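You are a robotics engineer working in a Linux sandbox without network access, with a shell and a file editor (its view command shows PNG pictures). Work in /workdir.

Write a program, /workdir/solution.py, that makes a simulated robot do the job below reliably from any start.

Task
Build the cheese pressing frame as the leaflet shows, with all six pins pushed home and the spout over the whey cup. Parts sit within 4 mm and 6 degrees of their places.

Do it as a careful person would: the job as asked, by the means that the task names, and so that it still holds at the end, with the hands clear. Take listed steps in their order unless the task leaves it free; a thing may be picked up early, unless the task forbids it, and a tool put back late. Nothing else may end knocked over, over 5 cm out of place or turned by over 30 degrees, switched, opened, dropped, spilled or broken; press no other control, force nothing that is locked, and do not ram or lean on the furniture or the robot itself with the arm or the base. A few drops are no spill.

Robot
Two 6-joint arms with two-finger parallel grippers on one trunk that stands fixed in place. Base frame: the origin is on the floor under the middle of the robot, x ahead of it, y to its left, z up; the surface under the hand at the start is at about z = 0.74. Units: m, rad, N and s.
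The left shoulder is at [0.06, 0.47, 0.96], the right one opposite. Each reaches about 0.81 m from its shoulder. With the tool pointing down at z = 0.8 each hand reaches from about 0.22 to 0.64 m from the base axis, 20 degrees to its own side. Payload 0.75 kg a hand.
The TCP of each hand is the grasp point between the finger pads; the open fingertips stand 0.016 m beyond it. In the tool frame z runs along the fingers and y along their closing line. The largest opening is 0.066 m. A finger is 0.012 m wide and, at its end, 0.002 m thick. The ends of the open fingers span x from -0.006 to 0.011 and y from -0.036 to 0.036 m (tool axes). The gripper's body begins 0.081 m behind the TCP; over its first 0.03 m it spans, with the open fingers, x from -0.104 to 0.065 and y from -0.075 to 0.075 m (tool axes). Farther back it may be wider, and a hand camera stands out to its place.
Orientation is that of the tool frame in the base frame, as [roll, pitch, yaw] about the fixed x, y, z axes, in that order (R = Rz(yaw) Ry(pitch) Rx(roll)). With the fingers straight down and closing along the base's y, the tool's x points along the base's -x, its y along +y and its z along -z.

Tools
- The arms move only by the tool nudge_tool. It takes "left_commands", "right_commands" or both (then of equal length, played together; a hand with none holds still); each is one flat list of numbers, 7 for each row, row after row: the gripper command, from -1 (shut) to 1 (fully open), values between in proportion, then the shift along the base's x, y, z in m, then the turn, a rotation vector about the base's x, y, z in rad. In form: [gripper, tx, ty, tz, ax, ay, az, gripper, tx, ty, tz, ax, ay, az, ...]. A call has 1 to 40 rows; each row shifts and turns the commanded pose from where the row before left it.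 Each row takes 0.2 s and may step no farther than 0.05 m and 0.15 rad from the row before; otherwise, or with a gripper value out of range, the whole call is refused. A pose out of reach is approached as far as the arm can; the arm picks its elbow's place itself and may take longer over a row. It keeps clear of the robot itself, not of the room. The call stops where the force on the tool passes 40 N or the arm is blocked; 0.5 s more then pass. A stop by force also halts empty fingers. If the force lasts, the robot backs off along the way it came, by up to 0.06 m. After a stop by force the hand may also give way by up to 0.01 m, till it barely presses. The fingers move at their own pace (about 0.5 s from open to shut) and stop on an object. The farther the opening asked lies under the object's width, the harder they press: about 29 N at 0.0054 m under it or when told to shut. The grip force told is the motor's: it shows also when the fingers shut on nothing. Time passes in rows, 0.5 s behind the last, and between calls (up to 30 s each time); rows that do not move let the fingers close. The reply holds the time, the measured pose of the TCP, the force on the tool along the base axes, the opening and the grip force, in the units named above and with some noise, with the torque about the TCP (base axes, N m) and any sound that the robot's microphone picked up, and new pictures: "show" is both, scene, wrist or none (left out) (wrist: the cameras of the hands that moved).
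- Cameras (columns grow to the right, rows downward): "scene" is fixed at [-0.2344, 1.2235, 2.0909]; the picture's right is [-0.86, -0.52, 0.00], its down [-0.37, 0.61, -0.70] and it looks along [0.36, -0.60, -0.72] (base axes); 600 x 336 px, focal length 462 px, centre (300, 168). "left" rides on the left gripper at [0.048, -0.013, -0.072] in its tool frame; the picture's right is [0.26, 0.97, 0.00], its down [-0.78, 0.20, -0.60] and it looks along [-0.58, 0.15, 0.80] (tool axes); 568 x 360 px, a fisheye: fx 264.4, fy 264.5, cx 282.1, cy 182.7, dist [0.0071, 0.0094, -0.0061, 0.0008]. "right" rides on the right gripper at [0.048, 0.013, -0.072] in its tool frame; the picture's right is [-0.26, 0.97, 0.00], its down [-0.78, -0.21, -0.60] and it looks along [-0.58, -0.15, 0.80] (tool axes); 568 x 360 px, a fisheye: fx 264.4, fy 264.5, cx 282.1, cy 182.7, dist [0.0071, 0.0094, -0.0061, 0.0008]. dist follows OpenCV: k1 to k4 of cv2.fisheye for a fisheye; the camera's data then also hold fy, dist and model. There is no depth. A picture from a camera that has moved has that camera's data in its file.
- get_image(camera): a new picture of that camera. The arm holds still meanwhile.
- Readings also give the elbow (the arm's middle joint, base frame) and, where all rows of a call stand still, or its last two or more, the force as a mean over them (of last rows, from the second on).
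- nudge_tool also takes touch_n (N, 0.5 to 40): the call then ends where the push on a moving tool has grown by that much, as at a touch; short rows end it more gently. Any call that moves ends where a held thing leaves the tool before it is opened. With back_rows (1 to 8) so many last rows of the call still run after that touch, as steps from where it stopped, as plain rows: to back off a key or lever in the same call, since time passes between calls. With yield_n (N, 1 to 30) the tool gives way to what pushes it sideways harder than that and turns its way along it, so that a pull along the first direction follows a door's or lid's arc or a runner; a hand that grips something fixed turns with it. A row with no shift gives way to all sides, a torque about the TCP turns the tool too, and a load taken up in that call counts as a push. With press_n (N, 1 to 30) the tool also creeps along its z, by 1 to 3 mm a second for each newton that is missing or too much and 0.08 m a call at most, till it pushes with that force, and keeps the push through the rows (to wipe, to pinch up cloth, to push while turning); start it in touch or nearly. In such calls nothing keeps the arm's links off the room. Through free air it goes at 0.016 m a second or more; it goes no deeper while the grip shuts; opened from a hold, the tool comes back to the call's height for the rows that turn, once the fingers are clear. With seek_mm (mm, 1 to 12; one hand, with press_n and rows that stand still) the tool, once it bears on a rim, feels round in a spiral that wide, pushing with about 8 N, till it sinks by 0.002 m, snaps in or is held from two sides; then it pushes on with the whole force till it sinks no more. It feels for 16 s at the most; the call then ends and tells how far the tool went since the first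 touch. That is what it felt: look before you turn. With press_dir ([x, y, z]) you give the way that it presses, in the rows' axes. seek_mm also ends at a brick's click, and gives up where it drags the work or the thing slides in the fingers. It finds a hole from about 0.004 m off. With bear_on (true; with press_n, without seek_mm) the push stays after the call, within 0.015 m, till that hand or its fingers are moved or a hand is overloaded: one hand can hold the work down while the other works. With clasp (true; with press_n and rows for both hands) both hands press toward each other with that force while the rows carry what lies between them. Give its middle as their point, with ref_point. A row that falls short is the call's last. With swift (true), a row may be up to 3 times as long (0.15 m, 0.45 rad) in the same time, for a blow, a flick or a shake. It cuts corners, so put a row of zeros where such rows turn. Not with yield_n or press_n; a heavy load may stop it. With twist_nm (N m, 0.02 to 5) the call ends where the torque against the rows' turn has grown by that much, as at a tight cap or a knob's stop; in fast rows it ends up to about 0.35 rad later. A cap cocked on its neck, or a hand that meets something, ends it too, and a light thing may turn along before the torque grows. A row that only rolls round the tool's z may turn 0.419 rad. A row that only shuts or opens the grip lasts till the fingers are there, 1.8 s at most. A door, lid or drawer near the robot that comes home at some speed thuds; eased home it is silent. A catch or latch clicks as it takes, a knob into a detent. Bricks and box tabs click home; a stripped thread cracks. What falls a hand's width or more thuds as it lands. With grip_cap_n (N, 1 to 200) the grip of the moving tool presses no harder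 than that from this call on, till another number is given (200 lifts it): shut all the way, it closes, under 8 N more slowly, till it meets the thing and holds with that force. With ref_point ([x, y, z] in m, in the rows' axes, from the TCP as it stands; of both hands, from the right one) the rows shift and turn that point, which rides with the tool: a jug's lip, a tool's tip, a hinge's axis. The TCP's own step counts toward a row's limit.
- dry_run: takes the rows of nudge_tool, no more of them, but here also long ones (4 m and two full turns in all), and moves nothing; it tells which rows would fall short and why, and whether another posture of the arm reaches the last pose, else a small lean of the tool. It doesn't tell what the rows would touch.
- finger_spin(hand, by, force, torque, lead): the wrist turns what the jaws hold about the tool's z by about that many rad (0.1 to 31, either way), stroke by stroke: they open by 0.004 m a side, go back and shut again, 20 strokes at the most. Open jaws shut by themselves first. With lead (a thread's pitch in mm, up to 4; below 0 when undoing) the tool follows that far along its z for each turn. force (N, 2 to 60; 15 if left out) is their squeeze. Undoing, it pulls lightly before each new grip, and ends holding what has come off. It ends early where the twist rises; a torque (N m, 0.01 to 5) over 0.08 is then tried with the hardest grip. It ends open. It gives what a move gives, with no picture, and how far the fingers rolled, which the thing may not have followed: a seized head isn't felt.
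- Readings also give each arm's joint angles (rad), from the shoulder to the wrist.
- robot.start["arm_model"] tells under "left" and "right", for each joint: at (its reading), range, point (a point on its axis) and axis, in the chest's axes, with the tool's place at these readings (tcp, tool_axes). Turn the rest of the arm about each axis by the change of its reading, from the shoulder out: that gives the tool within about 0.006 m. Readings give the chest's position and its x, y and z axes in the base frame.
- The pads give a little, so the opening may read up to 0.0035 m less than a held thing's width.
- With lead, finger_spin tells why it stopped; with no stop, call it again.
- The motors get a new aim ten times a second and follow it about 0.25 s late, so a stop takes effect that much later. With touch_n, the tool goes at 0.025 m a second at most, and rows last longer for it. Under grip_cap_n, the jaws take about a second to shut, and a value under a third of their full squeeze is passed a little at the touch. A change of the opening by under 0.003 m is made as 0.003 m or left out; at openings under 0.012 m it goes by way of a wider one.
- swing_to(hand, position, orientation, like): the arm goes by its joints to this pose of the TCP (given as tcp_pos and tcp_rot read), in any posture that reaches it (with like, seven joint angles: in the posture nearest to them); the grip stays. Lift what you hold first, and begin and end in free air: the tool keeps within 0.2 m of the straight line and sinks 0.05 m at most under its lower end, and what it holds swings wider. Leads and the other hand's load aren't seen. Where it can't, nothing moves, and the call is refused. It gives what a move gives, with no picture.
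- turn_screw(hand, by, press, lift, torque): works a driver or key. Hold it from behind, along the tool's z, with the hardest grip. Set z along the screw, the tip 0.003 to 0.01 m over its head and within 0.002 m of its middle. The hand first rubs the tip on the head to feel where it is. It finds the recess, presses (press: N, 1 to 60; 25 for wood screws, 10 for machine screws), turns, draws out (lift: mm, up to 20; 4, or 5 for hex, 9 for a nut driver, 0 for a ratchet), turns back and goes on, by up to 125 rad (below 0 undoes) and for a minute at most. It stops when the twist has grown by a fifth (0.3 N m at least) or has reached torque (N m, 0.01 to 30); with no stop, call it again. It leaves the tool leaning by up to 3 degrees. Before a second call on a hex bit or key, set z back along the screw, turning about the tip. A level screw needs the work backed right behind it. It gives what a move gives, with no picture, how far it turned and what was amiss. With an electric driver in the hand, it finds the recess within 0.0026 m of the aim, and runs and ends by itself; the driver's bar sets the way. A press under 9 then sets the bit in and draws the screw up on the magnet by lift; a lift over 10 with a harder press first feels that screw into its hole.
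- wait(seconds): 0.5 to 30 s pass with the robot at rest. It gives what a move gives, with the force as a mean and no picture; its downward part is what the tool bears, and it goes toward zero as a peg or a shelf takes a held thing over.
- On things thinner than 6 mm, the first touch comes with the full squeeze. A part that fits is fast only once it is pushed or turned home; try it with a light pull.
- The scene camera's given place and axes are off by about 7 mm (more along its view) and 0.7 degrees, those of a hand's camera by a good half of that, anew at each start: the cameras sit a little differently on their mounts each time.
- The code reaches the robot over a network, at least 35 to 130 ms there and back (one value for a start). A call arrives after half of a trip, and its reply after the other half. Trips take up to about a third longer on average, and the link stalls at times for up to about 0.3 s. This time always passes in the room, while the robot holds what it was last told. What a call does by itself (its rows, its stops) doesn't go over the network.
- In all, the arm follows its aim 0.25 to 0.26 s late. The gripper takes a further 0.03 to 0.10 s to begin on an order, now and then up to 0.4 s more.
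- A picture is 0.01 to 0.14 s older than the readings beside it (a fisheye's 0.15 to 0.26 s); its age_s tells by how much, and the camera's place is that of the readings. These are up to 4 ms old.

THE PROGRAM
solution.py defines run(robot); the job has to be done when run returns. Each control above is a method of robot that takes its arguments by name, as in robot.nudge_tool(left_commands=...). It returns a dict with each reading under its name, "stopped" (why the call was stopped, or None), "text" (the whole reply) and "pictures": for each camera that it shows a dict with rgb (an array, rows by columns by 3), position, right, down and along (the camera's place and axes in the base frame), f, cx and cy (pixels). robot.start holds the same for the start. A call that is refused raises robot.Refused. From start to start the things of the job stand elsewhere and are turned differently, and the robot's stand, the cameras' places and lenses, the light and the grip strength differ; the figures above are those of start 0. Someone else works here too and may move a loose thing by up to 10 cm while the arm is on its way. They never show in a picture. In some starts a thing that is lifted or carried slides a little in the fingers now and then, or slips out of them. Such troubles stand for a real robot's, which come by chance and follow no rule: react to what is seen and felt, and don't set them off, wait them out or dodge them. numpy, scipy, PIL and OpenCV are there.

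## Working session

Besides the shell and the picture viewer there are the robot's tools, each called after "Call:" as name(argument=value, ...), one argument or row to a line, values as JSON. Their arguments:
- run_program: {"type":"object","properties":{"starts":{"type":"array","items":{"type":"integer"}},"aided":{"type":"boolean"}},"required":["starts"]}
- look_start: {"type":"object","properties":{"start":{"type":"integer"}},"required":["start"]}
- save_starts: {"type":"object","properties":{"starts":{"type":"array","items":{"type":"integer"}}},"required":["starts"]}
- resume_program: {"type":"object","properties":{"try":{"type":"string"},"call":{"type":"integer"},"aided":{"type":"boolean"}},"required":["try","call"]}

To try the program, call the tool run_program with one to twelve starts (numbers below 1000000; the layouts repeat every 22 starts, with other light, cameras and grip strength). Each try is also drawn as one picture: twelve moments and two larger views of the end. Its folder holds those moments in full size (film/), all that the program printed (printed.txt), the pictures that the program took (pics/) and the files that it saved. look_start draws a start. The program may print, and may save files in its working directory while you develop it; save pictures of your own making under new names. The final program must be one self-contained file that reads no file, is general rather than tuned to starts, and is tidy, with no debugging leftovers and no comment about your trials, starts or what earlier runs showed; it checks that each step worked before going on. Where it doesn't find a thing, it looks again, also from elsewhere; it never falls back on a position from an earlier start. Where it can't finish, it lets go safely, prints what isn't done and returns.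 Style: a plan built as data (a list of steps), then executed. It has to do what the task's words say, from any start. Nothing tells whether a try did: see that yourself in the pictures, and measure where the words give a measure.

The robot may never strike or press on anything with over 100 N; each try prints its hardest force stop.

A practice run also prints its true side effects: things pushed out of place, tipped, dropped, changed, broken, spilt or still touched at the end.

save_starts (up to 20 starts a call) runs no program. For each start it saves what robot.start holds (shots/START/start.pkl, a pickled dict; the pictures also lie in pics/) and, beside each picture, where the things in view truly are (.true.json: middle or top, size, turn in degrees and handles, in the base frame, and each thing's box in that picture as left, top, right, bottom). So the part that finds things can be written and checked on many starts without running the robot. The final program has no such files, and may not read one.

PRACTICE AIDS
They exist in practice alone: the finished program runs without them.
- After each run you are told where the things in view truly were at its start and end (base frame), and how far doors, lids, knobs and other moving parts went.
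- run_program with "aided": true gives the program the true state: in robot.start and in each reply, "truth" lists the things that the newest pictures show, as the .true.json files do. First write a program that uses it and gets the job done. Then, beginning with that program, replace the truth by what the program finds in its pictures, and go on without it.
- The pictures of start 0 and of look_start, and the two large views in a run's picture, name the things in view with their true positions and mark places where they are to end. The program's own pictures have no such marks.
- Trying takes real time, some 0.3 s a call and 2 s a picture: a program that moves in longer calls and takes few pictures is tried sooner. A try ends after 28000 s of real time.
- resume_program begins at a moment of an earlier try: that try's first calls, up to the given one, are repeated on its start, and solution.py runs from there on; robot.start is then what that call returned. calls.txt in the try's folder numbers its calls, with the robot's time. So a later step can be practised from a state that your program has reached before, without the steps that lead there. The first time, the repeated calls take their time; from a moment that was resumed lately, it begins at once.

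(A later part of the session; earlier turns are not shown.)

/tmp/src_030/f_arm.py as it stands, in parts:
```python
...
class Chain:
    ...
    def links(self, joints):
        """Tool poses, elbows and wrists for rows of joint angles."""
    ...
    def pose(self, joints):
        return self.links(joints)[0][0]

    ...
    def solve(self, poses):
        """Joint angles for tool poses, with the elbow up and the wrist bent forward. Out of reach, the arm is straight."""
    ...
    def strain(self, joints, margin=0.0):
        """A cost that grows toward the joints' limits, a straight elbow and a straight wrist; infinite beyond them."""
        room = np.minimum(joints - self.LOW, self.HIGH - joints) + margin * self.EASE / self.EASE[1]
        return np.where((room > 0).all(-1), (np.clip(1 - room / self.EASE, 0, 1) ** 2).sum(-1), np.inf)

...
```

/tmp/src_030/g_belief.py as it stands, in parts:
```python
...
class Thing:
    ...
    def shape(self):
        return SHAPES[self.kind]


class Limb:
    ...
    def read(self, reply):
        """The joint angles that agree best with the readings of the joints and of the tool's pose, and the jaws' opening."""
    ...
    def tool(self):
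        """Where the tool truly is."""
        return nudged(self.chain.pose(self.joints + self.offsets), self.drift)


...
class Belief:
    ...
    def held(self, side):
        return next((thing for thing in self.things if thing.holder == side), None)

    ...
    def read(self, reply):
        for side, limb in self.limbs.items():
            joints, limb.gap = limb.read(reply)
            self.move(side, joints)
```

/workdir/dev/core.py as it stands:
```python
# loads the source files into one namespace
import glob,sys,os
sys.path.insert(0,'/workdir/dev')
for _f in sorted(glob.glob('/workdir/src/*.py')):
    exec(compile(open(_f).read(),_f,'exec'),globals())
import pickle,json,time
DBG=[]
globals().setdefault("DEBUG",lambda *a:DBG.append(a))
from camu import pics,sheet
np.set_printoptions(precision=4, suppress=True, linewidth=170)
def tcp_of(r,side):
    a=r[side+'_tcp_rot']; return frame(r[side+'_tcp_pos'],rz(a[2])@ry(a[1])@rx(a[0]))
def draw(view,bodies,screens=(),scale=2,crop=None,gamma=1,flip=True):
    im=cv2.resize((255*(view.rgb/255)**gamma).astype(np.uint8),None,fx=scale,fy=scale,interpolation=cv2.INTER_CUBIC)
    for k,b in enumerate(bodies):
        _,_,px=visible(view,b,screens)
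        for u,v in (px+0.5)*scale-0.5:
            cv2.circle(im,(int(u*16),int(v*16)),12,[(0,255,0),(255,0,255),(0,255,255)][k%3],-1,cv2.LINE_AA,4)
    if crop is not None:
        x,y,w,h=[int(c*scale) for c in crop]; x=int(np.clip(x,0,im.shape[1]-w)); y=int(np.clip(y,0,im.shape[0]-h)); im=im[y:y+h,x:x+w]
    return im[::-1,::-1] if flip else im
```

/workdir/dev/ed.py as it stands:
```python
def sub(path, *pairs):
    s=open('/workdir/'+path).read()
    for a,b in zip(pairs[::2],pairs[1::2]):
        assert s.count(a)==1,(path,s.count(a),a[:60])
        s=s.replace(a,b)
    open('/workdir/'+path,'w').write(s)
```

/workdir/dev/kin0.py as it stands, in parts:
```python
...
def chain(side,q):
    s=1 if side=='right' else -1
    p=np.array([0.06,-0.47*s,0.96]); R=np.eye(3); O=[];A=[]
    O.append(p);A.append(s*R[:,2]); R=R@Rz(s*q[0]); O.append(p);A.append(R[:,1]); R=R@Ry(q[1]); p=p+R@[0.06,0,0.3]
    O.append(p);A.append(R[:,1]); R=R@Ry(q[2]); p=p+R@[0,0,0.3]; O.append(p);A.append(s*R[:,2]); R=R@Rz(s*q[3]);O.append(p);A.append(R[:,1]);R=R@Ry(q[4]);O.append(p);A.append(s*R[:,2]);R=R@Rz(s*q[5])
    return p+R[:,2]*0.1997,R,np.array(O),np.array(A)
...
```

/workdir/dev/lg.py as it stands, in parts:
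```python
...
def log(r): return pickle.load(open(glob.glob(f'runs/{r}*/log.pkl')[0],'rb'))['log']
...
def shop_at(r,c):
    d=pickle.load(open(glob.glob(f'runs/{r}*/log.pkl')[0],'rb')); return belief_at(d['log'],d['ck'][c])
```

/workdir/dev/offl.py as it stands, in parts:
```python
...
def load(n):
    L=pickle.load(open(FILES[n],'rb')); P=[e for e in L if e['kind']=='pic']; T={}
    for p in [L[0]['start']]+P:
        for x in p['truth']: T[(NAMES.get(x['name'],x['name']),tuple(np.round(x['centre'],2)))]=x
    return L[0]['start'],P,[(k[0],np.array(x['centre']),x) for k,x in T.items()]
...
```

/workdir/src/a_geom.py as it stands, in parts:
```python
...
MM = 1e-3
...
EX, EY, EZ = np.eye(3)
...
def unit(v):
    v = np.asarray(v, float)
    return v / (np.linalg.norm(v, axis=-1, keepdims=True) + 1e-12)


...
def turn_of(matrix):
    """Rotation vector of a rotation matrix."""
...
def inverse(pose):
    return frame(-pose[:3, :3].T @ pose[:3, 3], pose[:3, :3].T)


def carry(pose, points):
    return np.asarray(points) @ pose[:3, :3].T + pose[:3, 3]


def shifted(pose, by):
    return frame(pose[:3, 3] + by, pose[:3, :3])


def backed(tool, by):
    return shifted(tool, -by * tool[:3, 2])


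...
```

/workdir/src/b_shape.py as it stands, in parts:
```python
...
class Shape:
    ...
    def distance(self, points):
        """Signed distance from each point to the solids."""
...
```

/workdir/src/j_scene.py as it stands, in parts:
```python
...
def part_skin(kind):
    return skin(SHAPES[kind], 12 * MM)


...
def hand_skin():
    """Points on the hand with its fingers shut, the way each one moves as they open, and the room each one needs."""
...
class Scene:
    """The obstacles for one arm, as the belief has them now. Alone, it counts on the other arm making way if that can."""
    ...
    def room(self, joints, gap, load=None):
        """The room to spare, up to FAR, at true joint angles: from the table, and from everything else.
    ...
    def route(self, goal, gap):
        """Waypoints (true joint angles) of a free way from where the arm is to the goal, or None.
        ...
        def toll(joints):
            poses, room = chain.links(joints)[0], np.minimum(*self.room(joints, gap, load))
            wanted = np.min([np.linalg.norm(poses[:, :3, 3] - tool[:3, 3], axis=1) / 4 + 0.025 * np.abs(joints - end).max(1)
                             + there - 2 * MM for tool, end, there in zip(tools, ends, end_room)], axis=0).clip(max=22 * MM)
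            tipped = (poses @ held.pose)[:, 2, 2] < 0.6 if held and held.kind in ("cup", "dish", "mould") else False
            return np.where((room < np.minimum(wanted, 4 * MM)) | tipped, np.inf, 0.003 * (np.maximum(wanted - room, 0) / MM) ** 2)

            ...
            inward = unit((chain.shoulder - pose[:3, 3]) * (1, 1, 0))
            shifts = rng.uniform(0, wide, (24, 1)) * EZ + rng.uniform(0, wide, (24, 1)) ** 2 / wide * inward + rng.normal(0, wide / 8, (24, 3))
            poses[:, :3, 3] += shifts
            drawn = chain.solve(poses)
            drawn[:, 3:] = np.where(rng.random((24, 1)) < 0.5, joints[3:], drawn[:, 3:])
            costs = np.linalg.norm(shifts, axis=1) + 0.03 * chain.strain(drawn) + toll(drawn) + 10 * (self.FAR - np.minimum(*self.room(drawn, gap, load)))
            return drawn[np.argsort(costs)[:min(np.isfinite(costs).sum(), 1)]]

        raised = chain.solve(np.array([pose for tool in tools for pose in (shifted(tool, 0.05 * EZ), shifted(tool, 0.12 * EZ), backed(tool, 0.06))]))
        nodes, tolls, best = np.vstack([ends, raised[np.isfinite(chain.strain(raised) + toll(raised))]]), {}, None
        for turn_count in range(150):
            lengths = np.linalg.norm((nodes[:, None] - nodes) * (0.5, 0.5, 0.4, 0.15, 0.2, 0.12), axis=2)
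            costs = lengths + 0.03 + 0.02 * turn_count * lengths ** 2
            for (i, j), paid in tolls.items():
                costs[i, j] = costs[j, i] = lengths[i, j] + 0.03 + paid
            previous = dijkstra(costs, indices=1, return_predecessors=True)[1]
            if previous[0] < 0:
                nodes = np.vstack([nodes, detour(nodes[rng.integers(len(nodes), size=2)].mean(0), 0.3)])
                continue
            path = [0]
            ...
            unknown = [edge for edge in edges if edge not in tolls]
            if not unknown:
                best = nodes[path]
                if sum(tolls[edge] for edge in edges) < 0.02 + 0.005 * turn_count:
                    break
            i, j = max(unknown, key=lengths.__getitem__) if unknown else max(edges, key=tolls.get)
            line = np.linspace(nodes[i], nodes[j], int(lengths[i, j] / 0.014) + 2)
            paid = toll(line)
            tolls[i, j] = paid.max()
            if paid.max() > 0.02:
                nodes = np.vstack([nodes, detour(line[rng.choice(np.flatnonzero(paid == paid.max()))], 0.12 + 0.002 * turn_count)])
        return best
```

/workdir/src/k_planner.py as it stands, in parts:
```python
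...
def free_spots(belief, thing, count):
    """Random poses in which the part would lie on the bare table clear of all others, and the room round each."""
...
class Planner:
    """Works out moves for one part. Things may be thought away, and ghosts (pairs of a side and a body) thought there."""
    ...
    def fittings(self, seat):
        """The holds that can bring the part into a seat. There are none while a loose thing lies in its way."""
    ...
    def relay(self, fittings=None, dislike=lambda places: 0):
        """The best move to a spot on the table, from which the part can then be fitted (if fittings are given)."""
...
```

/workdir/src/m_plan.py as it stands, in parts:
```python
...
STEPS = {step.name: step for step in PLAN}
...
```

```bash
cd /workdir; cat > /tmp/r.py <<'E'
import sys; sys.path.insert(0,'/workdir/dev')
from lg import *
s=shop_at('034',567); b=s.belief; t=b.held('left'); l=b.limbs['left']
np.set_printoptions(precision=3,suppress=True,linewidth=200)
p=Planner(b,t); f=s.fittings(p,STEPS['lever'])
for k in range(2):
    t0=time.time(); m=p.relay(f); print(m.cost,m.spot.pose[:3,3],time.time()-t0)
goal=l.chain.solve(shifted(m.spot.pose,0.025*EZ)@inverse(t.pose))[0]; sc=Scene(b,'left'); q=l.joints+l.offsets
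pickle.dump(goal,open('/tmp/goal.pkl','wb'))
print(q,goal,np.array(sc.room(np.array([q,goal]),l.gap,(t.kind,t.pose)))*1e3)
for k,x in enumerate(np.linspace(q,goal,12)): print(l.chain.pose(x)[:3,3],np.array(sc.room(x[None],l.gap,(t.kind,t.pose))).ravel()*1e3)
for k in range(3):
    t0=time.time(); r=sc.route(goal,l.gap); print(None if r is None else len(r),time.time()-t0)
for z in (0.05,0.1,0.15,0.2,0.25,0.3):
    for e in (q,goal):
        x=l.chain.solve(shifted(l.chain.pose(e),z*EZ)); print(z,x[0],l.chain.strain(x),np.array(sc.room(x,l.gap,(t.kind,t.pose))).ravel()*1e3,end=' | ')
    print()
print(b.limbs['right'].tool()[:3,3])
E
OMP_NUM_THREADS=1 python /tmp/r.py
```

```text
5.901678720650883 [0.516 0.415 0.74 ] 0.649639368057251
1.9912421824641882 [ 0.306 -0.047  0.74 ] 0.6794631481170654
[ 0.565  0.996  0.881  0.148  1.082 -0.674] [ 1.135  0.959  0.958 -0.051  1.024  0.177] [[24.146 24.998]
 [16.756  7.701]]
[0.559 0.123 0.788] [24.146 16.756]
[0.542 0.101 0.787] [24.72   0.092]
[0.523 0.079 0.787] [25.225 -8.884]
[0.504 0.058 0.787] [ 25.646 -15.171]
[0.484 0.039 0.786] [ 24.945 -15.392]
[0.463 0.02  0.786] [ 24.249 -28.965]
[0.442 0.002 0.786] [ 23.792 -29.067]
[ 0.419 -0.015  0.786] [ 23.574 -14.507]
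[ 0.396 -0.031  0.786] [ 23.593 -14.706]
[ 0.372 -0.045  0.786] [ 23.843 -11.696]
[ 0.347 -0.059  0.786] [24.315 -3.239]
[ 0.322 -0.072  0.786] [24.998  7.701]
None 4.708583116531372
None 4.655141115188599
None 4.772509336471558
0.05 [ 0.565  0.93   0.839  0.141  1.189 -0.657] [0.041] [30.    17.923] | 0.05 [ 1.135  0.89   0.921 -0.048  1.131  0.171] [0.] [30.     6.795] | 
0.1 [ 0.565  0.891  0.745  0.135  1.321 -0.638] [0.17] [30. 30.] | 0.1 [ 1.135  0.844  0.838 -0.046  1.26   0.164] [0.042] [30. 30.] | 
0.15 [ 0.565  0.9    0.563  0.131  1.494 -0.615] [0.667] [30. 30.] | 0.15 [ 1.135  0.835  0.689 -0.044  1.418  0.157] [0.286] [30. 30.] | 
0.2 [ 0.565  1.003  0.196  0.133  1.755 -0.58 ] [inf] [30. 30.] | 0.2 [ 1.135  0.922  0.353 -0.044  1.667  0.146] [inf] [30. 30.] | 
0.25 [ 0.565  0.929  0.196  0.135  1.828 -0.57 ] [inf] [30. 30.] | 0.25 [ 1.135  0.925  0.196 -0.045  1.821  0.139] [inf] [30. 30.] | 
0.3 [ 0.565  0.86   0.196  0.138  1.896 -0.56 ] [inf] [30. 30.] | 0.3 [ 1.135  0.855  0.196 -0.046  1.89   0.136] [inf] [30. 30.] | 
[ 0.277 -0.501  1.027]
```

```bash
cd /workdir; python - <<'E'
import sys; sys.path.insert(0,'dev')
from ed import sub
sub('src/j_scene.py','''        raised = chain.solve(np.array([pose for tool in tools for pose in (shifted(tool, 0.05 * EZ), shifted(tool, 0.12 * EZ), backed(tool, 0.06))]))
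''','''        raised = chain.solve(np.array([pose for tool in tools for pose in (shifted(tool, 0.05 * EZ), shifted(tool, 0.12 * EZ), backed(tool, 0.06))]))
        raised = np.vstack([raised, *[ends + np.array([0, -1, bend, 0, level, 0]) * lift
                                      for lift in (0.3, 0.55, 0.8) for bend, level in ((0, 0.3), (0, 1), (0.7, 0.3))]])
''')
E
cat > /tmp/r.py <<'E'
import sys; sys.path.insert(0,'/workdir/dev')
from lg import *
s=shop_at('034',567); b=s.belief; t=b.held('left'); l=b.limbs['left']
np.set_printoptions(precision=3,suppress=True,linewidth=200)
goal=pickle.load(open('/tmp/goal.pkl','rb')); sc=Scene(b,'left')
for k in range(3):
    t0=time.time(); r=sc.route(goal,l.gap); print(None if r is None else len(r),time.time()-t0)
print(r); print(l.chain.links(r)[0][:,:3,3])
# benchmark: random spots to random spots
poses,room=free_spots(b,t,6000); J=l.chain.solve(np.array([shifted(p,0.025*EZ)@inverse(t.pose) for p in poses[:1500]]))
J=J[np.isfinite(l.chain.strain(J))]; J=J[np.minimum(*sc.room(J,l.gap,(t.kind,t.pose)))>2*MM]
P=l.chain.links(J)[0][:,:3,3]; near=np.flatnonzero(np.linalg.norm(P[:,:2]-[0.43,0.05],axis=1)<0.2); print(len(J),len(near))
rng=np.random.default_rng(1); out=[]
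for k in range(40):
    i,j=rng.choice(near,2); l.joints=J[i]-l.offsets; t0=time.time(); r=sc.route(J[j],l.gap); out.append((0 if r is None else len(r),round(time.time()-t0,1)))
print(out)
E
OMP_NUM_THREADS=1 python /tmp/r.py
```

```text
None 5.332112789154053
None 4.600533962249756
None 4.798945426940918
NoneTraceback (most recent call last):
  File "/tmp/r.py", line 8, in <module>
    print(r); print(l.chain.links(r)[0][:,:3,3])
                    ~~~~~~~~~~~~~^^^
  File "/workdir/src/f_arm.py", line 21, in links
    upper = rz(self.sign * q[:, 0]) @ ry(q[:, 1])
               ~~~~~~~~~~^~~~~~~~~
TypeError: unsupported operand type(s) for *: 'int' and 'NoneType'
```

```bash
cd /workdir; cat > /tmp/r2.py <<'E'
import sys; sys.path.insert(0,'/workdir/dev')
from lg import *
s=shop_at('034',567); b=s.belief; t=b.held('left'); l=b.limbs['left']
np.set_printoptions(precision=3,suppress=True,linewidth=200)
goal=pickle.load(open('/tmp/goal.pkl','rb')); sc=Scene(b,'left'); q=l.joints+l.offsets; load=(t.kind,t.pose)
for e in (q,goal):
  for lift in (0.3,0.55):
    x=e+np.array([0,-1,0,0,0.3,0])*lift
    L=np.linspace(e,x,14); print(l.chain.pose(x)[:3,3],np.minimum(*sc.room(L,l.gap,load))*1e3)
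L=np.linspace(q+np.array([0,-1,0,0,0.3,0])*.55,goal+np.array([0,-1,0,0,0.3,0])*.55,14); print(np.minimum(*sc.room(L,l.gap,load))*1e3)
for z in np.arange(0,0.13,0.01):
    x=l.chain.solve(shifted(l.chain.pose(goal),z*EZ)); print(round(z,2),np.minimum(*sc.room(x,l.gap,load))*1e3,end=';')
E
OMP_NUM_THREADS=1 python /tmp/r2.py
```

```text
[0.564 0.118 0.967] [16.756 15.408 10.034 11.583 19.092 27.013 26.701 26.786 30.    30.    30.    30.    30.    30.   ]
[0.536 0.135 1.111] [16.756 10.438 16.131 26.888 27.603 30.    30.    30.    30.    30.    30.    30.    30.    30.   ]
[ 0.326 -0.079  0.963] [ 7.701  6.888 -0.058  0.066  9.765 22.406 30.    30.    30.    30.    30.    30.    30.    30.   ]
[ 0.313 -0.05   1.106] [ 7.701  0.582  5.998 28.979 30.    30.    30.    30.    30.    30.    30.    30.    30.    30.   ]
[30. 30. 30. 30. 30. 30. 30. 30. 30. 30. 30. 30. 30. 30.]
0.0 [7.701];0.01 [7.176];0.02 [4.036];0.03 [0.702];0.04 [0.609];0.05 [6.795];0.06 [15.288];0.07 [24.707];0.08 [30.];0.09 [30.];0.1 [30.];0.11 [30.];0.12 [30.];
```

```bash
cd /workdir; python - <<'E'
import sys; sys.path.insert(0,'dev')
from ed import sub
sub('src/j_scene.py','''        raised = chain.solve(np.array([pose for tool in tools for pose in (shifted(tool, 0.05 * EZ), shifted(tool, 0.12 * EZ), backed(tool, 0.06))]))
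        raised = np.vstack([raised, *[ends + np.array([0, -1, bend, 0, level, 0]) * lift
                                      for lift in (0.3, 0.55, 0.8) for bend, level in ((0, 0.3), (0, 1), (0.7, 0.3))]])
''','''        def ways_out(end, tool):
            """Nodes to which the hand gets from an end most freely, and some high above it."""
            shifts = np.vstack([0.05 * EZ, 0.12 * EZ, -0.06 * tool[:3, 2], 0.07 * unit(rng.normal(0.9 * EZ, 1, (24, 3)))])
            drawn = chain.solve(np.array([shifted(tool, shift) for shift in shifts]))
            lines = end + np.array([0.15, 0.3, 0.5, 0.75, 1])[:, None, None] * (drawn - end)
            costs = toll(lines.reshape(-1, 6)).reshape(5, -1).sum(0) + 0.01 * chain.strain(drawn) + 0.02 * (np.arange(len(drawn)) > 2)
            return np.vstack([drawn[np.argsort(costs)[:3]], end + np.outer([0.3, 0.55], [0, -1, 0, 0, 0.5, 0])])

        raised = np.vstack([ways_out(end, tool) for end, tool in zip(ends, tools)])
''')
E
OMP_NUM_THREADS=1 python /tmp/r.py
```

```text
None 5.13332724571228
None 4.5697715282440186
None 4.675373554229736
NoneTraceback (most recent call last):
  File "/tmp/r.py", line 8, in <module>
    print(r); print(l.chain.links(r)[0][:,:3,3])
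                    ~~~~~~~~~~~~~^^^
  File "/workdir/src/f_arm.py", line 21, in links
    upper = rz(self.sign * q[:, 0]) @ ry(q[:, 1])
               ~~~~~~~~~~^~~~~~~~~
TypeError: unsupported operand type(s) for *: 'int' and 'NoneType'
```

```bash
cd /workdir; cat >> /tmp/r2.py <<'E'
print()
# what limits
x=l.chain.solve(shifted(l.chain.pose(goal),0.035*EZ)); tool=l.chain.pose(x[0])
pts,op,needs=hand_skin(); H=carry(tool,pts+op*l.gap); Lp=carry(tool@t.pose,part_skin(t.kind))
_,el,wr=l.chain.links(x); fore=wr+np.linspace(0,1,8)[:,None]*(el-wr)
for th,body in sc.things.items():
    d=[(body.shape.distance(carry(inverse(body.pose),P))-n).min()*1e3 for P,n in ((H,needs),(Lp,0),(fore,0.055))]
    if min(d)<20: print(th.kind,np.array(d),body.pose[:3,3])
print(l.chain.pose(goal), (l.chain.pose(goal)@t.pose))
E
OMP_NUM_THREADS=1 python /tmp/r2.py | tail -14
```

```text
[0.536 0.135 1.111] [16.756 10.438 16.131 26.888 27.603 30.    30.    30.    30.    30.    30.    30.    30.    30.   ]
[ 0.326 -0.079  0.963] [ 7.701  6.888 -0.058  0.066  9.765 22.406 30.    30.    30.    30.    30.    30.    30.    30.   ]
[ 0.313 -0.05   1.106] [ 7.701  0.582  5.998 28.979 30.    30.    30.    30.    30.    30.    30.    30.    30.    30.   ]
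[30. 30. 30. 30. 30. 30. 30. 30. 30. 30. 30. 30. 30. 30.]
0.0 [7.701];0.01 [7.176];0.02 [4.036];0.03 [0.702];0.04 [0.609];0.05 [6.795];0.06 [15.288];0.07 [24.707];0.08 [30.];0.09 [30.];0.1 [30.];0.11 [30.];0.12 [30.];
pin [  0.44  104.117  91.276] [ 0.416 -0.036  0.902]
guide bar [ 18.563  91.772 111.984] [0.43  0.048 0.876]
[[-0.544  0.83   0.123  0.322]
 [ 0.814  0.558 -0.161 -0.072]
 [-0.203  0.012 -0.979  0.786]
 [ 0.     0.     0.     1.   ]] [[ 0.83  -0.558  0.     0.306]
 [ 0.558  0.83   0.    -0.047]
 [-0.    -0.     1.     0.765]
 [ 0.     0.     0.     1.   ]]
```

```bash
cd /workdir; cat >> /tmp/r2.py <<'E'
for sh in ([-.03,0,.05],[-.05,0,.05],[0,-.03,.05],[0,.03,.05],[-.05,0,0],[-.03,-.03,.03]):
    x=l.chain.solve(shifted(l.chain.pose(goal),np.array(sh)))[0]; L=np.linspace(goal,x,10); print(sh,np.minimum(*sc.room(L,l.gap,load))*1e3)
E
OMP_NUM_THREADS=1 python /tmp/r2.py | tail -6; grep -n "robot" src/e_parts.py
```

```text
[-0.03, 0, 0.05] [ 7.701 10.65  13.635 13.707 14.596 17.259 20.319 23.525 27.541 28.256]
[-0.05, 0, 0.05] [ 7.701 12.878 17.972 19.594 23.341 28.402 25.007 19.426 13.841  8.256]
[0, -0.03, 0.05] [ 7.701  6.801  6.719  7.418  6.934  7.57  10.696 14.154 16.859 19.07 ]
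[0, 0.03, 0.05] [ 7.701  7.19   7.12   7.359  5.627  5.752  7.802 11.532 16.36  21.822]
[-0.05, 0, 0] [ 7.701 13.242 18.788 24.338 24.99  24.99  24.53  19.039 13.492  7.952]
[-0.03, -0.03, 0.03] [ 7.701 10.521 13.499 17.218 21.273 23.581 26.599 30.    30.    28.256]
136:def robot_shape():
153:    "robot": robot_shape(), "leaflet": leaflet_shape(), "base": base_shape(), "pin rest": rack_shape(),
```

```bash
cd /workdir; cat > /tmp/r3.py <<'E'
import sys; sys.path.insert(0,'/workdir/dev')
from lg import *
import inspect
s=shop_at('034',567); b=s.belief; t=b.held('left'); l=b.limbs['left']
np.set_printoptions(precision=3,suppress=True,linewidth=200)
src=open('src/j_scene.py').read().replace("            tolls[i, j] = paid.max()\n","            tolls[i, j] = paid.max()\n            if turn_count<14 or turn_count>144: print(turn_count,len(nodes),[int(p) for p in path],i,j,paid.max(),np.argmax(paid),len(paid))\n").replace("        for turn_count in range(150):","        print(chain.links(nodes)[0][:,:3,3].T)\n        for turn_count in range(150):")
exec(src)
goal=pickle.load(open('/tmp/goal.pkl','rb')); sc=Scene(b,'left'); print(sc.route(goal,l.gap))
E
OMP_NUM_THREADS=1 python /tmp/r3.py
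```

```text
[[ 0.559  0.322  0.58   0.602  0.608  0.555  0.519  0.31   0.284  0.283  0.322  0.305]
 [ 0.123 -0.072  0.177  0.159  0.159  0.124  0.145 -0.005 -0.11  -0.091 -0.069 -0.033]
 [ 0.788  0.786  0.828  0.83   0.822  0.963  1.1    0.805  0.829  0.84   0.959  1.094]]
0 12 [0, 1] 0 1 inf 2 23
1 13 [0, 9, 1] 0 9 inf 2 26
2 14 [0, 2, 1] 1 2 inf 1 27
3 15 [0, 8, 1] 0 8 inf 2 27
4 16 [0, 5, 1] 1 5 inf 1 25
5 17 [0, 10, 1] 0 10 inf 2 26
6 18 [0, 17, 1] 0 17 inf 3 19
7 19 [0, 18, 1] 1 18 inf 1 19
8 20 [0, 19, 1] 0 19 inf 2 22
9 21 [0, 20, 1] 1 20 inf 1 19
10 22 [0, 20, 17, 1] 0 20 0.22095794339970162 2 13
11 23 [0, 22, 1] 1 22 inf 1 25
12 24 [0, 23, 1] 1 23 inf 1 22
13 25 [0, 18, 17, 1] 1 17 inf 1 13
145 156 [0, 81, 145, 105, 1] 81 145 inf 5 14
146 157 [0, 37, 69, 26, 105, 1] 26 105 inf 2 15
147 158 [0, 37, 69, 26, 36, 105, 1] 36 105 0.5904075889152623 3 9
148 159 [0, 57, 20, 88, 105, 1] 20 88 inf 5 11
149 160 [0, 66, 145, 105, 1] 66 145 inf 5 14
None
```

```bash
cd /workdir; cat > /tmp/r3.py <<'E'
import sys; sys.path.insert(0,'/workdir/dev')
from lg import *
s=shop_at('034',567); b=s.belief; t=b.held('left'); l=b.limbs['left']; q0=l.joints.copy()
np.set_printoptions(precision=3,suppress=True,linewidth=200)
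base=open('src/j_scene.py').read()
goal=pickle.load(open('/tmp/goal.pkl','rb')); sc=Scene(b,'left')
poses,room=free_spots(b,t,20000); J=l.chain.solve(np.array([shifted(p,0.025*EZ)@inverse(t.pose) for p in poses]))
J=J[np.isfinite(l.chain.strain(J))][:1500]; R=np.minimum(*sc.room(J,l.gap,(t.kind,t.pose))); J=J[(R>2*MM)&(R<22*MM)]
P=l.chain.links(J)[0][:,:3,3]; near=np.flatnonzero(np.linalg.norm(P[:,:2]-[0.43,0.05],axis=1)<0.2); print(len(J),len(near))
rng=np.random.default_rng(1); pairs=[(q0+l.offsets,goal)]*2+[(J[i],J[j]) for i,j in rng.choice(near,(24,2))]
V={'old':base,'every4':base.replace("if paid.max() > 0.02:","if paid.max() > 0.02 and (np.isfinite(paid.max()) or turn_count % 4 == 3):"),
 'never':base.replace("if paid.max() > 0.02:","if 0.02 < paid.max() < np.inf:"),
 'never2':base.replace("if paid.max() > 0.02:","if paid.max() > 0.02 and best is not None:")}
for name in sys.argv[1:]:
    exec(V[name]); sc=Scene(b,'left'); out=[]
    for a,g in pairs:
        l.joints=a-l.offsets; t0=time.time(); r=sc.route(g,l.gap); out.append((np.nan if r is None else np.linalg.norm(np.diff(r,axis=0)*(0.5,0.5,0.4,0.15,0.2,0.12),axis=1).sum(),time.time()-t0))
    out=np.array(out); print(name,'fail',np.isnan(out[:,0]).sum(),'len',np.nanmean(out[:,0]),'time',out[:,1].mean(),out[:2].ravel())
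E
export OMP_NUM_THREADS=1; python /tmp/r3.py old every4 & python /tmp/r3.py never never2; wait
```

```text
192 55
never fail 0 len 0.7727948640864751 time 1.1178052883881788 [0.878 2.834 0.82  1.376]
never2 fail 0 len 0.7937922604024356 time 1.1139516555345976 [1.014 1.887 1.03  1.115]
192 55
old fail 3 len 0.6078065349845155 time 2.2499530957295346 [  nan 5.614   nan 5.079]
every4 fail 0 len 0.6285061842392529 time 1.2786840017025287 [0.642 3.513 0.638 2.984]
```

```bash
cd /workdir; python - <<'E'
import sys; sys.path.insert(0,'dev')
from ed import sub
sub('src/j_scene.py',"if paid.max() > 0.02:","if paid.max() > 0.02 and (np.isfinite(paid.max()) or turn_count % 4 == 3):")
sub('src/j_scene.py',"range(150)","range(240)")
E
ls runs | tail -12; grep -n "dish" runs/030*/trace.txt | head; grep -ln "review" runs/*/trace.txt; for r in 027 028 029 030; do grep -n -A32 "STEP dish" runs/$r*/trace.txt | cut -c1-200 | tail -60; done
```

```text
025_start33
026_start33
027_start33
028_start33
029_start33
030_start33
031_start33
032_start33
033_start33
034_start33
035_start33
036_start33
runs/027_start33/trace.txt
runs/030_start33/trace.txt
runs/034_start33/trace.txt
runs/036_start33/trace.txt
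34:253 ==== STEP dish call 253
35-253 next_move dish -> move dish 0.6 
36-253 take dish right c0.0+0.1 w4 gap24 z[ 43  25 -87] x[75 43 50] at[-32  37  24]
37-258  jaws 66.0m -> None 66.1
38-259  look r 6 dtool [-0.1  0.3 -0.2]
39-260  jaws 23.7m -> None 23.8
40-261  glide  -> None err[-1.4 -0.1  0.6 -0.   0.2 -0.1] F[2.6 1.  1.8]
41-262  look r 3 dtool [ 0.1 -1.1 -0.9]
42-263  glide  -> None err[-0.9 -0.7  0.   0.1  0.2 -0.1] F[-8.8 -3.1  1.8]
43-264  steer  -> None err[0.3 0.2 0.3 0.1 0.1 0.1] F[-9.5 -2.7  2.4]
44-265  steer  -> None err[ 0.6  0.3 -0.  -0.  -0.3  0. ] F[ 5.3  1.5 -0.2]
45-266  jaws 0.0m -> None 1.7
46-267  jaws 0.0m -> None 1.7
47-268  glide  -> None err[-1.9 -1.  -4.6 -0.5  0.7  0. ] F[11.2  3.9 -5.6]
48-269  look r 4 held:True dtool [ 0.2 -0.8 -0.7] dheld [-1.5 -0.1 -1.  -0.3 -0.8  0.6]
49-269 fit 
50-269  bring 
51-272   look r 9 -pin held:True dtool [-0.6  0.9  0.7] dheld [-0.  -0.1  0.2  0.1  0.   0.1]
52-272  /bring -> right c0.5+0.1 w4 gap13 z[ 44  26 -86] x[74 44 51] at[-31  38  24] 
53-272  enter 
54-273   glide  -> None err[-0.4  0.7  0.5 -0.   0.2  0.2] F[1.  1.8 2.1]
55-274   look r 8 -pin held:True dtool [-0.8 -0.5 -0.3] dheld [-0. -0.  0.  0. -0.  0.]
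56-275   glide  -> None err[ 0.  -0.9 -0.1  0.   0.2  0.3] F[1.2 1.  0.5]
57-276    steer  -> None err[-0.5 -0.8 -1.  -0.1  0.2  0.3] F[ 0.3 -1.6  1. ]
58-276   move_to 8.5m -> 2.9m 
59-277    steer  -> None err[-0.4 -0.6 -0.5 -0.5  0.3  0.3] F[ -5.4 -11.4   0.5]
60-277   move_to 8.5m -> -0.5m 
61-278   steer  -> None err[ 1.1  1.5  2.8 -0.5  0.1 -0. ] F[ -5.5 -13.7   3.8]
62-278  move_to -2.0m -> 2.8m 
63-280  jaws 13.0m -> None 12.6
64-281  glide  -> None err[ 0.5  0.5  1.4 -0.  -0.5  0. ] F[ 5.  10.9 -3.7]
65-282   look r 13 dtool [-0.8 -0.  -0.1]
66-282  review  -> True off[0.6 0.4 1.3] rot[-0.4  0.3  0.3] h1.2
```

```bash
cd /workdir; cat > /tmp/d.py <<'E'
import sys; sys.path.insert(0,'/workdir/dev')
from lg import *
for r in ('027','028','029','030','034'):
    L=log(r); o=[]
    for e in L:
        if e['kind']=='snap':
            d={k:(p,s) for k,p,s,h in e['things'] if not h}
            if 'dish' in d and d['dish'][1] and np.linalg.norm(d['dish'][0][:2,3]-d['base'][0][:2,3])<0.02:
                rel=inverse(d['base'][0])@d['dish'][0]; o.append(f"{e['call']}:{np.degrees(turn_of(rel[:3,:3])[2]):.1f}/{np.degrees(turn_of(d['base'][0][:3,:3])[2]):.1f}")
    print(r,' '.join(o[::max(1,len(o)//12)]))
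E
python /tmp/d.py; ls runs/027*/ runs/034*/film | head -40; grep -n -A12 "def dish_shape" src/e_parts.py
```

```text
027 282:0.3/-0.5 297:0.3/-0.5 299:-0.1/-0.5 307:-1.0/-0.5 310:-1.0/-0.5 313:-1.0/-0.5 320:-1.0/-0.5 323:-1.0/-0.5 325:-1.1/-0.5 334:-1.1/-0.5 351:-1.2/-0.5 353:-1.3/-0.5 370:-2.5/-0.5 386:-2.5/-0.5 388:-2.8/-0.5 390:-3.0/-0.5 399:-2.9/-0.5 404:-3.1/-0.5
028 
029 
030 386:-2.5/-0.5 424:-3.0/-0.5 448:-3.9/-0.5 482:-3.8/-0.5 529:-3.6/-0.5 558:-3.9/-0.5 592:-3.9/-0.5 623:-4.0/-0.5 662:-4.0/-0.5 694:-3.8/-0.5 730:-3.8/-0.5 773:-3.5/-0.5 803:-3.4/-0.5 841:-3.3/-0.5
034 556:-3.6/-0.5 566:-3.6/-0.5 585:-3.5/-0.5 600:-3.5/-0.5 605:-3.5/-0.5 621:-3.5/-0.5 631:-3.5/-0.5 637:-3.5/-0.5 657:-3.2/-0.5 702:-4.0/-0.5 735:-4.0/-0.5 764:-4.0/-0.5 778:-4.0/-0.5 786:-4.2/-0.5 801:-4.0/-0.5 832:-3.9/-0.5 845:-4.0/-0.5
runs/027_start33/:
calls.txt
film
film.png
log.pkl
pics
printed.txt
solution.py
trace.txt

runs/034_start33/film:
00_1034s.png
01_1089s.png
02_1150s.png
03_1150s.png
04_1226s.png
05_1291s.png
06_1359s.png
07_1432s.png
08_1509s.png
09_1509s.png
10_1589s.png
11_1666s.png
93:def dish_shape():
94-    shape = Shape(3)
95-    shape.disc(0, 19.4, 50, 46.4, ends=(False, True))
96-    shape.circle((0, 0, 0), EZ, 50)
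97-    shape.disc(0, 4, 47, ends=(False, False), sides=False)
98-    shape.disc(4, 8.2, 41.2, 39.3, ends=(False, True), sides=False)
99-    for y in (7.7, -7.7):
100-        shape.line((-47, y, 28), (-86, y, 28))
101-        shape.line((-50, y, 20), (-86, y, 20))
102-        shape.line((-86, y, 20), (-86, y, 28))
103-        shape.solid(19.5, 0.8, 20, 28, -66.5, y * 0.9)
104-    shape.line((-86, -7.7, 21), (-86, 7.7, 21))
105-    shape.solid(19.5, 7.7, 20, 22, -66.5)
```

```bash
cd /workdir; python dev/lg.py 027 259 262 269 274 282 297 f=dish:-50,0,24 w=220,170 s=2 c=3
```

```text
(no output)
```

View /workdir/v/a.png

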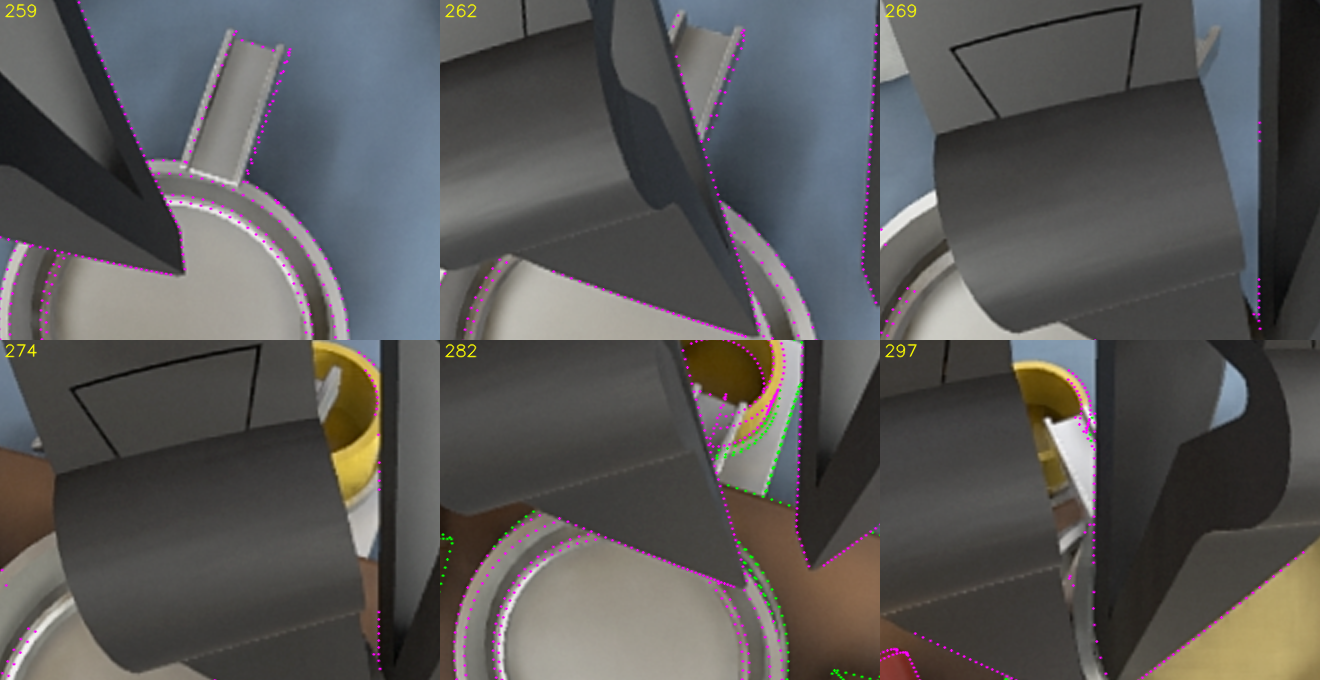

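```bash
cd /workdir; sed -n '/^class Shot/,$p' src/h_finder.py
```

```text
class Shot:
    """A picture of a hand's camera, taken at the pose that the belief holds, and what can be learned from it."""

    def __init__(self, belief, side, picture):
        self.belief, self.side, self.view = belief, side, View(picture)
        limb = belief.limbs[side]
        belief.move(side, limb.joints_at(self.view.pose))
        self.open = self.view.free.copy()
        self._mask_fingers()
        red, green, blue = np.log(self.view.smooth + 10).transpose(2, 0, 1)
        self.tones = np.dstack([red - blue, green - (red + blue) / 2, (red + green + blue) / 3])
        table = (self.beyond > 0) & (red - blue < -0.12) & (np.abs(self.tones[..., 1]) < 0.12) & (blue > 4.5)
        self.clipped = self.view.smooth.max(2) > 247
        if table.sum() > 6000:
            limb.table_tone[2] = np.median(self.tones[table, 2])
        if (table & ~self.clipped).sum() > 6000:
            limb.table_tone[:2] = np.median(self.tones[table & ~self.clipped, :2], axis=0)
        self.tones -= (limb.table_tone - (-0.31, 0.03, 0)) * (0.6, 0.6, 1)

    def _mask_fingers(self):
        limb, view = self.belief.limbs[self.side], self.view
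        view.pose = limb.mount
        grid = np.stack(np.meshgrid(np.arange(0.5, view.width, 2), np.arange(0.5, view.height, 2)), -1)
        eye = limb.mount[:3, 3]
        hidden = finger_shape(limb.gap).hides(eye, eye + 0.2 * view.rays(grid.reshape(-1, 2)), 0.6 * MM)
        hidden = cv2.resize(hidden.reshape(grid.shape[:2]).astype(np.uint8), (view.width, view.height))
        self.beyond = self.open & (1 - hidden)
        self.refresh()

    def refresh(self, thing=None):
        """Brings the view up to the belief. Only a thing in this hand can lie in front of the fingers."""
        self.view.pose = self.belief.camera(self.side)
        self.view.free = self.open if thing is not None and thing.holder == self.side else self.beyond

    def screens(self, but=None):
        belief = self.belief
        bodies = [Body(thing.shape, belief.pose(thing)) for thing in belief.things if thing is not but and not thing.lost]
        if but is not None and but.holder == self.side:
            bodies.append(belief.hand_bodies(self.side)[0])
        return bodies + belief.hand_bodies(other_side(self.side)) + belief.table.fixtures

    def likeness(self, pixels, colour):
        """How well pixels match a colour. Overexposed ones may be paler."""
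        (mean, wide), tones = np.array(COLOURS[colour]), self.view.lookup(self.tones, pixels)
        plain, pale = ((((tones - mean * fade) / wide) ** 2).sum(-1) for fade in (1, np.array([0.5, 0.7, 1])))
        return np.exp(-0.5 * np.where(self.view.lookup(self.clipped, pixels), np.minimum(plain, pale), plain))

    def well_placed(self, thing_pose, shape):
        """Whether the camera is near enough to a thing, and high enough over it, to judge what it is."""
        ray = self.view.pose[:3, 3] - carry(thing_pose, shape.ball[0])
        return np.linalg.norm(ray) < 0.46 and unit(ray)[2] > 0.72

    def _in_sight(self, points, screens, margin=0.0):
        seen, eye = self.view.shows(self.view.project(points)), self.view.pose[:3, 3]
        for screen in screens:
            into = inverse(screen.pose)
            seen &= ~screen.shape.hides(carry(into, eye), carry(into, points), margin)
        return seen

    def colouring(self, kind, pose, screens):
        """How much of the thing is in sight, how well that has its colour, and how much the colour spills over."""
        body = Body(kind.shape, pose)
        screens = in_the_way(self.view, body, screens)
        core, halo = carry(pose, kind.core), carry(pose, kind.halo)
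        seen = self._in_sight(core, screens)
        fill = self.likeness(self.view.project(core[seen]), kind.colour).mean() if seen.any() else 0.0
        whole = min(seen.mean(), self.view.shows(self.view.project(carry(pose, kind.shape.skeleton))).mean())
        beside = self._in_sight(2 * halo - self.view.pose[:3, 3], screens + [body], 3 * MM)
        spill = np.sort(self.likeness(self.view.project(halo[beside]), kind.colour))[-3:].mean() if beside.any() else 0.0
        return whole, fill, spill

    def map_table(self):
        """Notes where the picture shows the bare table."""
        table = self.belief.table
        self.refresh()
        pixels = self.view.project(table.grid)
        warmth, greenness, lightness = self.view.lookup(self.tones, pixels).transpose(2, 0, 1)
        near = self.view.shows(pixels) & (np.linalg.norm(table.grid - self.view.pose[:3, 3], axis=2) < 0.6)
        table.seen |= near
        table.bare |= near & (warmth < -0.13) & (np.abs(greenness - 0.02) < 0.08) & (lightness > -0.4)
        for base in self.belief.of_kind("base"):
            table.place_fixtures(base.pose[:3, 3])

    def calibrate(self):
        """Finds the camera's place on the hand from the edges of the fingers."""
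        belief, limb = self.belief, self.belief.limbs[self.side]
        self.view.free = self.open
        slopes = belief.tool_slopes(self.side) - belief.camera_slopes(self.side, limb.tool()[:3, 3])
        found = fit(self.view, belief.hand_bodies(self.side)[0], belief.doubt(slopes), [], belief.rng)
        if found and found.agreement > 0.6:
            belief.absorb(slopes, found.information, found.pull, spread(0.3 * MM, 0.4 * DEG))
        self._mask_fingers()

    def learn(self, thing, found):
        belief, origin = self.belief, self.belief.pose(thing)[:3, 3]
        floor = 0.05 * MM + 0.0012 * np.linalg.norm(origin - self.view.pose[:3, 3])
        belief.absorb(belief.slopes(thing) - belief.camera_slopes(self.side, origin), found.information, found.pull,
                      spread(floor, floor / thing.shape.ball[1]))
        thing.sightings += 1

    def track(self, thing, slack=None):
        """Fits a known thing, if need be with some slack, and learns from it. True if it shows, False if it should but does not."""
        belief, pose, kind = self.belief, self.belief.pose(thing), KINDS[thing.kind]
        self.refresh(thing)
        prior = belief.doubt(belief.slopes(thing) - belief.camera_slopes(self.side, pose[:3, 3]))
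        loose = not (thing.holder or thing.fitted or thing.kind == "base")
        slacks = [np.zeros((6, 6))] + ([slack] * 2 if slack is not None else [kind.doubt(4 * MM)] * loose)
        screens, fits, verdict = self.screens(thing), [], None
        for slack in slacks:
            found = fit(self.view, Body(thing.shape, pose), prior + slack, screens, belief.rng)
            if found is None or found.extent < 12:
                break
            whole, fill, _ = self.colouring(kind, nudged(pose, found.step), screens)
            surprise = found.step @ np.linalg.solve(prior + slack, found.step)
            if found.weakest > 0.3 and surprise < 40 and (fill > 0.08 or whole < 0.3 or not loose):
                fits.append((found.agreement - 0.06 * slack.any(), found, slack))
            verdict = False if whole >= 0.8 else None
            if fits and fits[-1][0] > 0.62 or loose and verdict is None:
                break
        merit, found, slack = max(fits, key=lambda one: one[0], default=(0, None, None))
        if merit < (0.46 if thing.holder or len(slacks) > 2 else 0.54):
            return verdict
        belief.loosen(thing, slack)
        self.learn(thing, found)
        return True

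    def track_all(self, slacks):
        """Fits all things, the large and sure ones first, and returns what track() says of each."""
        things = [thing for thing in self.belief.things if not thing.lost]
        things.sort(key=lambda thing: (thing.kind != "base", thing in slacks, -thing.shape.ball[1]))
        return {thing: self.track(thing, slacks.get(thing)) for thing in things}

    def candidates(self, overhead, kind):
        belief, screens = self.belief, self.screens()
        for pose in overhead.propose(kind, 2 * kind.count + 1):
            if belief.occupied(kind.name, pose):
                continue
            camera = belief.doubt(belief.camera_slopes(self.side, pose[:3, 3]))
            found = fit(self.view, Body(kind.shape, pose), camera + kind.doubt(30 * MM), screens, belief.rng,
                        camera + kind.doubt(2.5 * MM))
            if found and found.extent > 14:
                whole, fill, spill = self.colouring(kind, nudged(pose, found.step), screens)
                merit = found.agreement - 1.5 * max(0.62 - found.weakest, 0) - max(0.45 - fill, 0) - 0.25 * max(spill - 0.4, 0) * (kind.name not in FIXED)
                yield Candidate(kind, pose, found, whole, merit)

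    def discover(self, names, merit=0.66, whole=0.96):
        """Looks for missing things of these kinds and adds those that show clearly."""
        belief = self.belief
        self.refresh()
        names = [name for name in names if belief.missing(name)]
        overhead = Overhead(self) if names else None
        found = [one for name in names for one in self.candidates(overhead, KINDS[name])]
        claimed = []
        for one in sorted(found, key=lambda one: -(one.merit - 0.5) * one.found.extent):
            name = one.kind.name
            if one.merit < merit - 0.08 or not belief.missing(name) or belief.occupied(name, one.pose, claimed):
                continue
            plain = one.whole >= whole and self.well_placed(one.pose, one.kind.shape)
            if one.merit > merit and (one.whole > 0.6 if name in FIXED else plain):
                thing = belief.add(name, one.start, one.kind.doubt(30 * MM))
                self.learn(thing, one.found)
            else:
                claimed.append(Body(one.kind.shape, one.pose))
                belief.hints.append(one)
        self.refresh()
```

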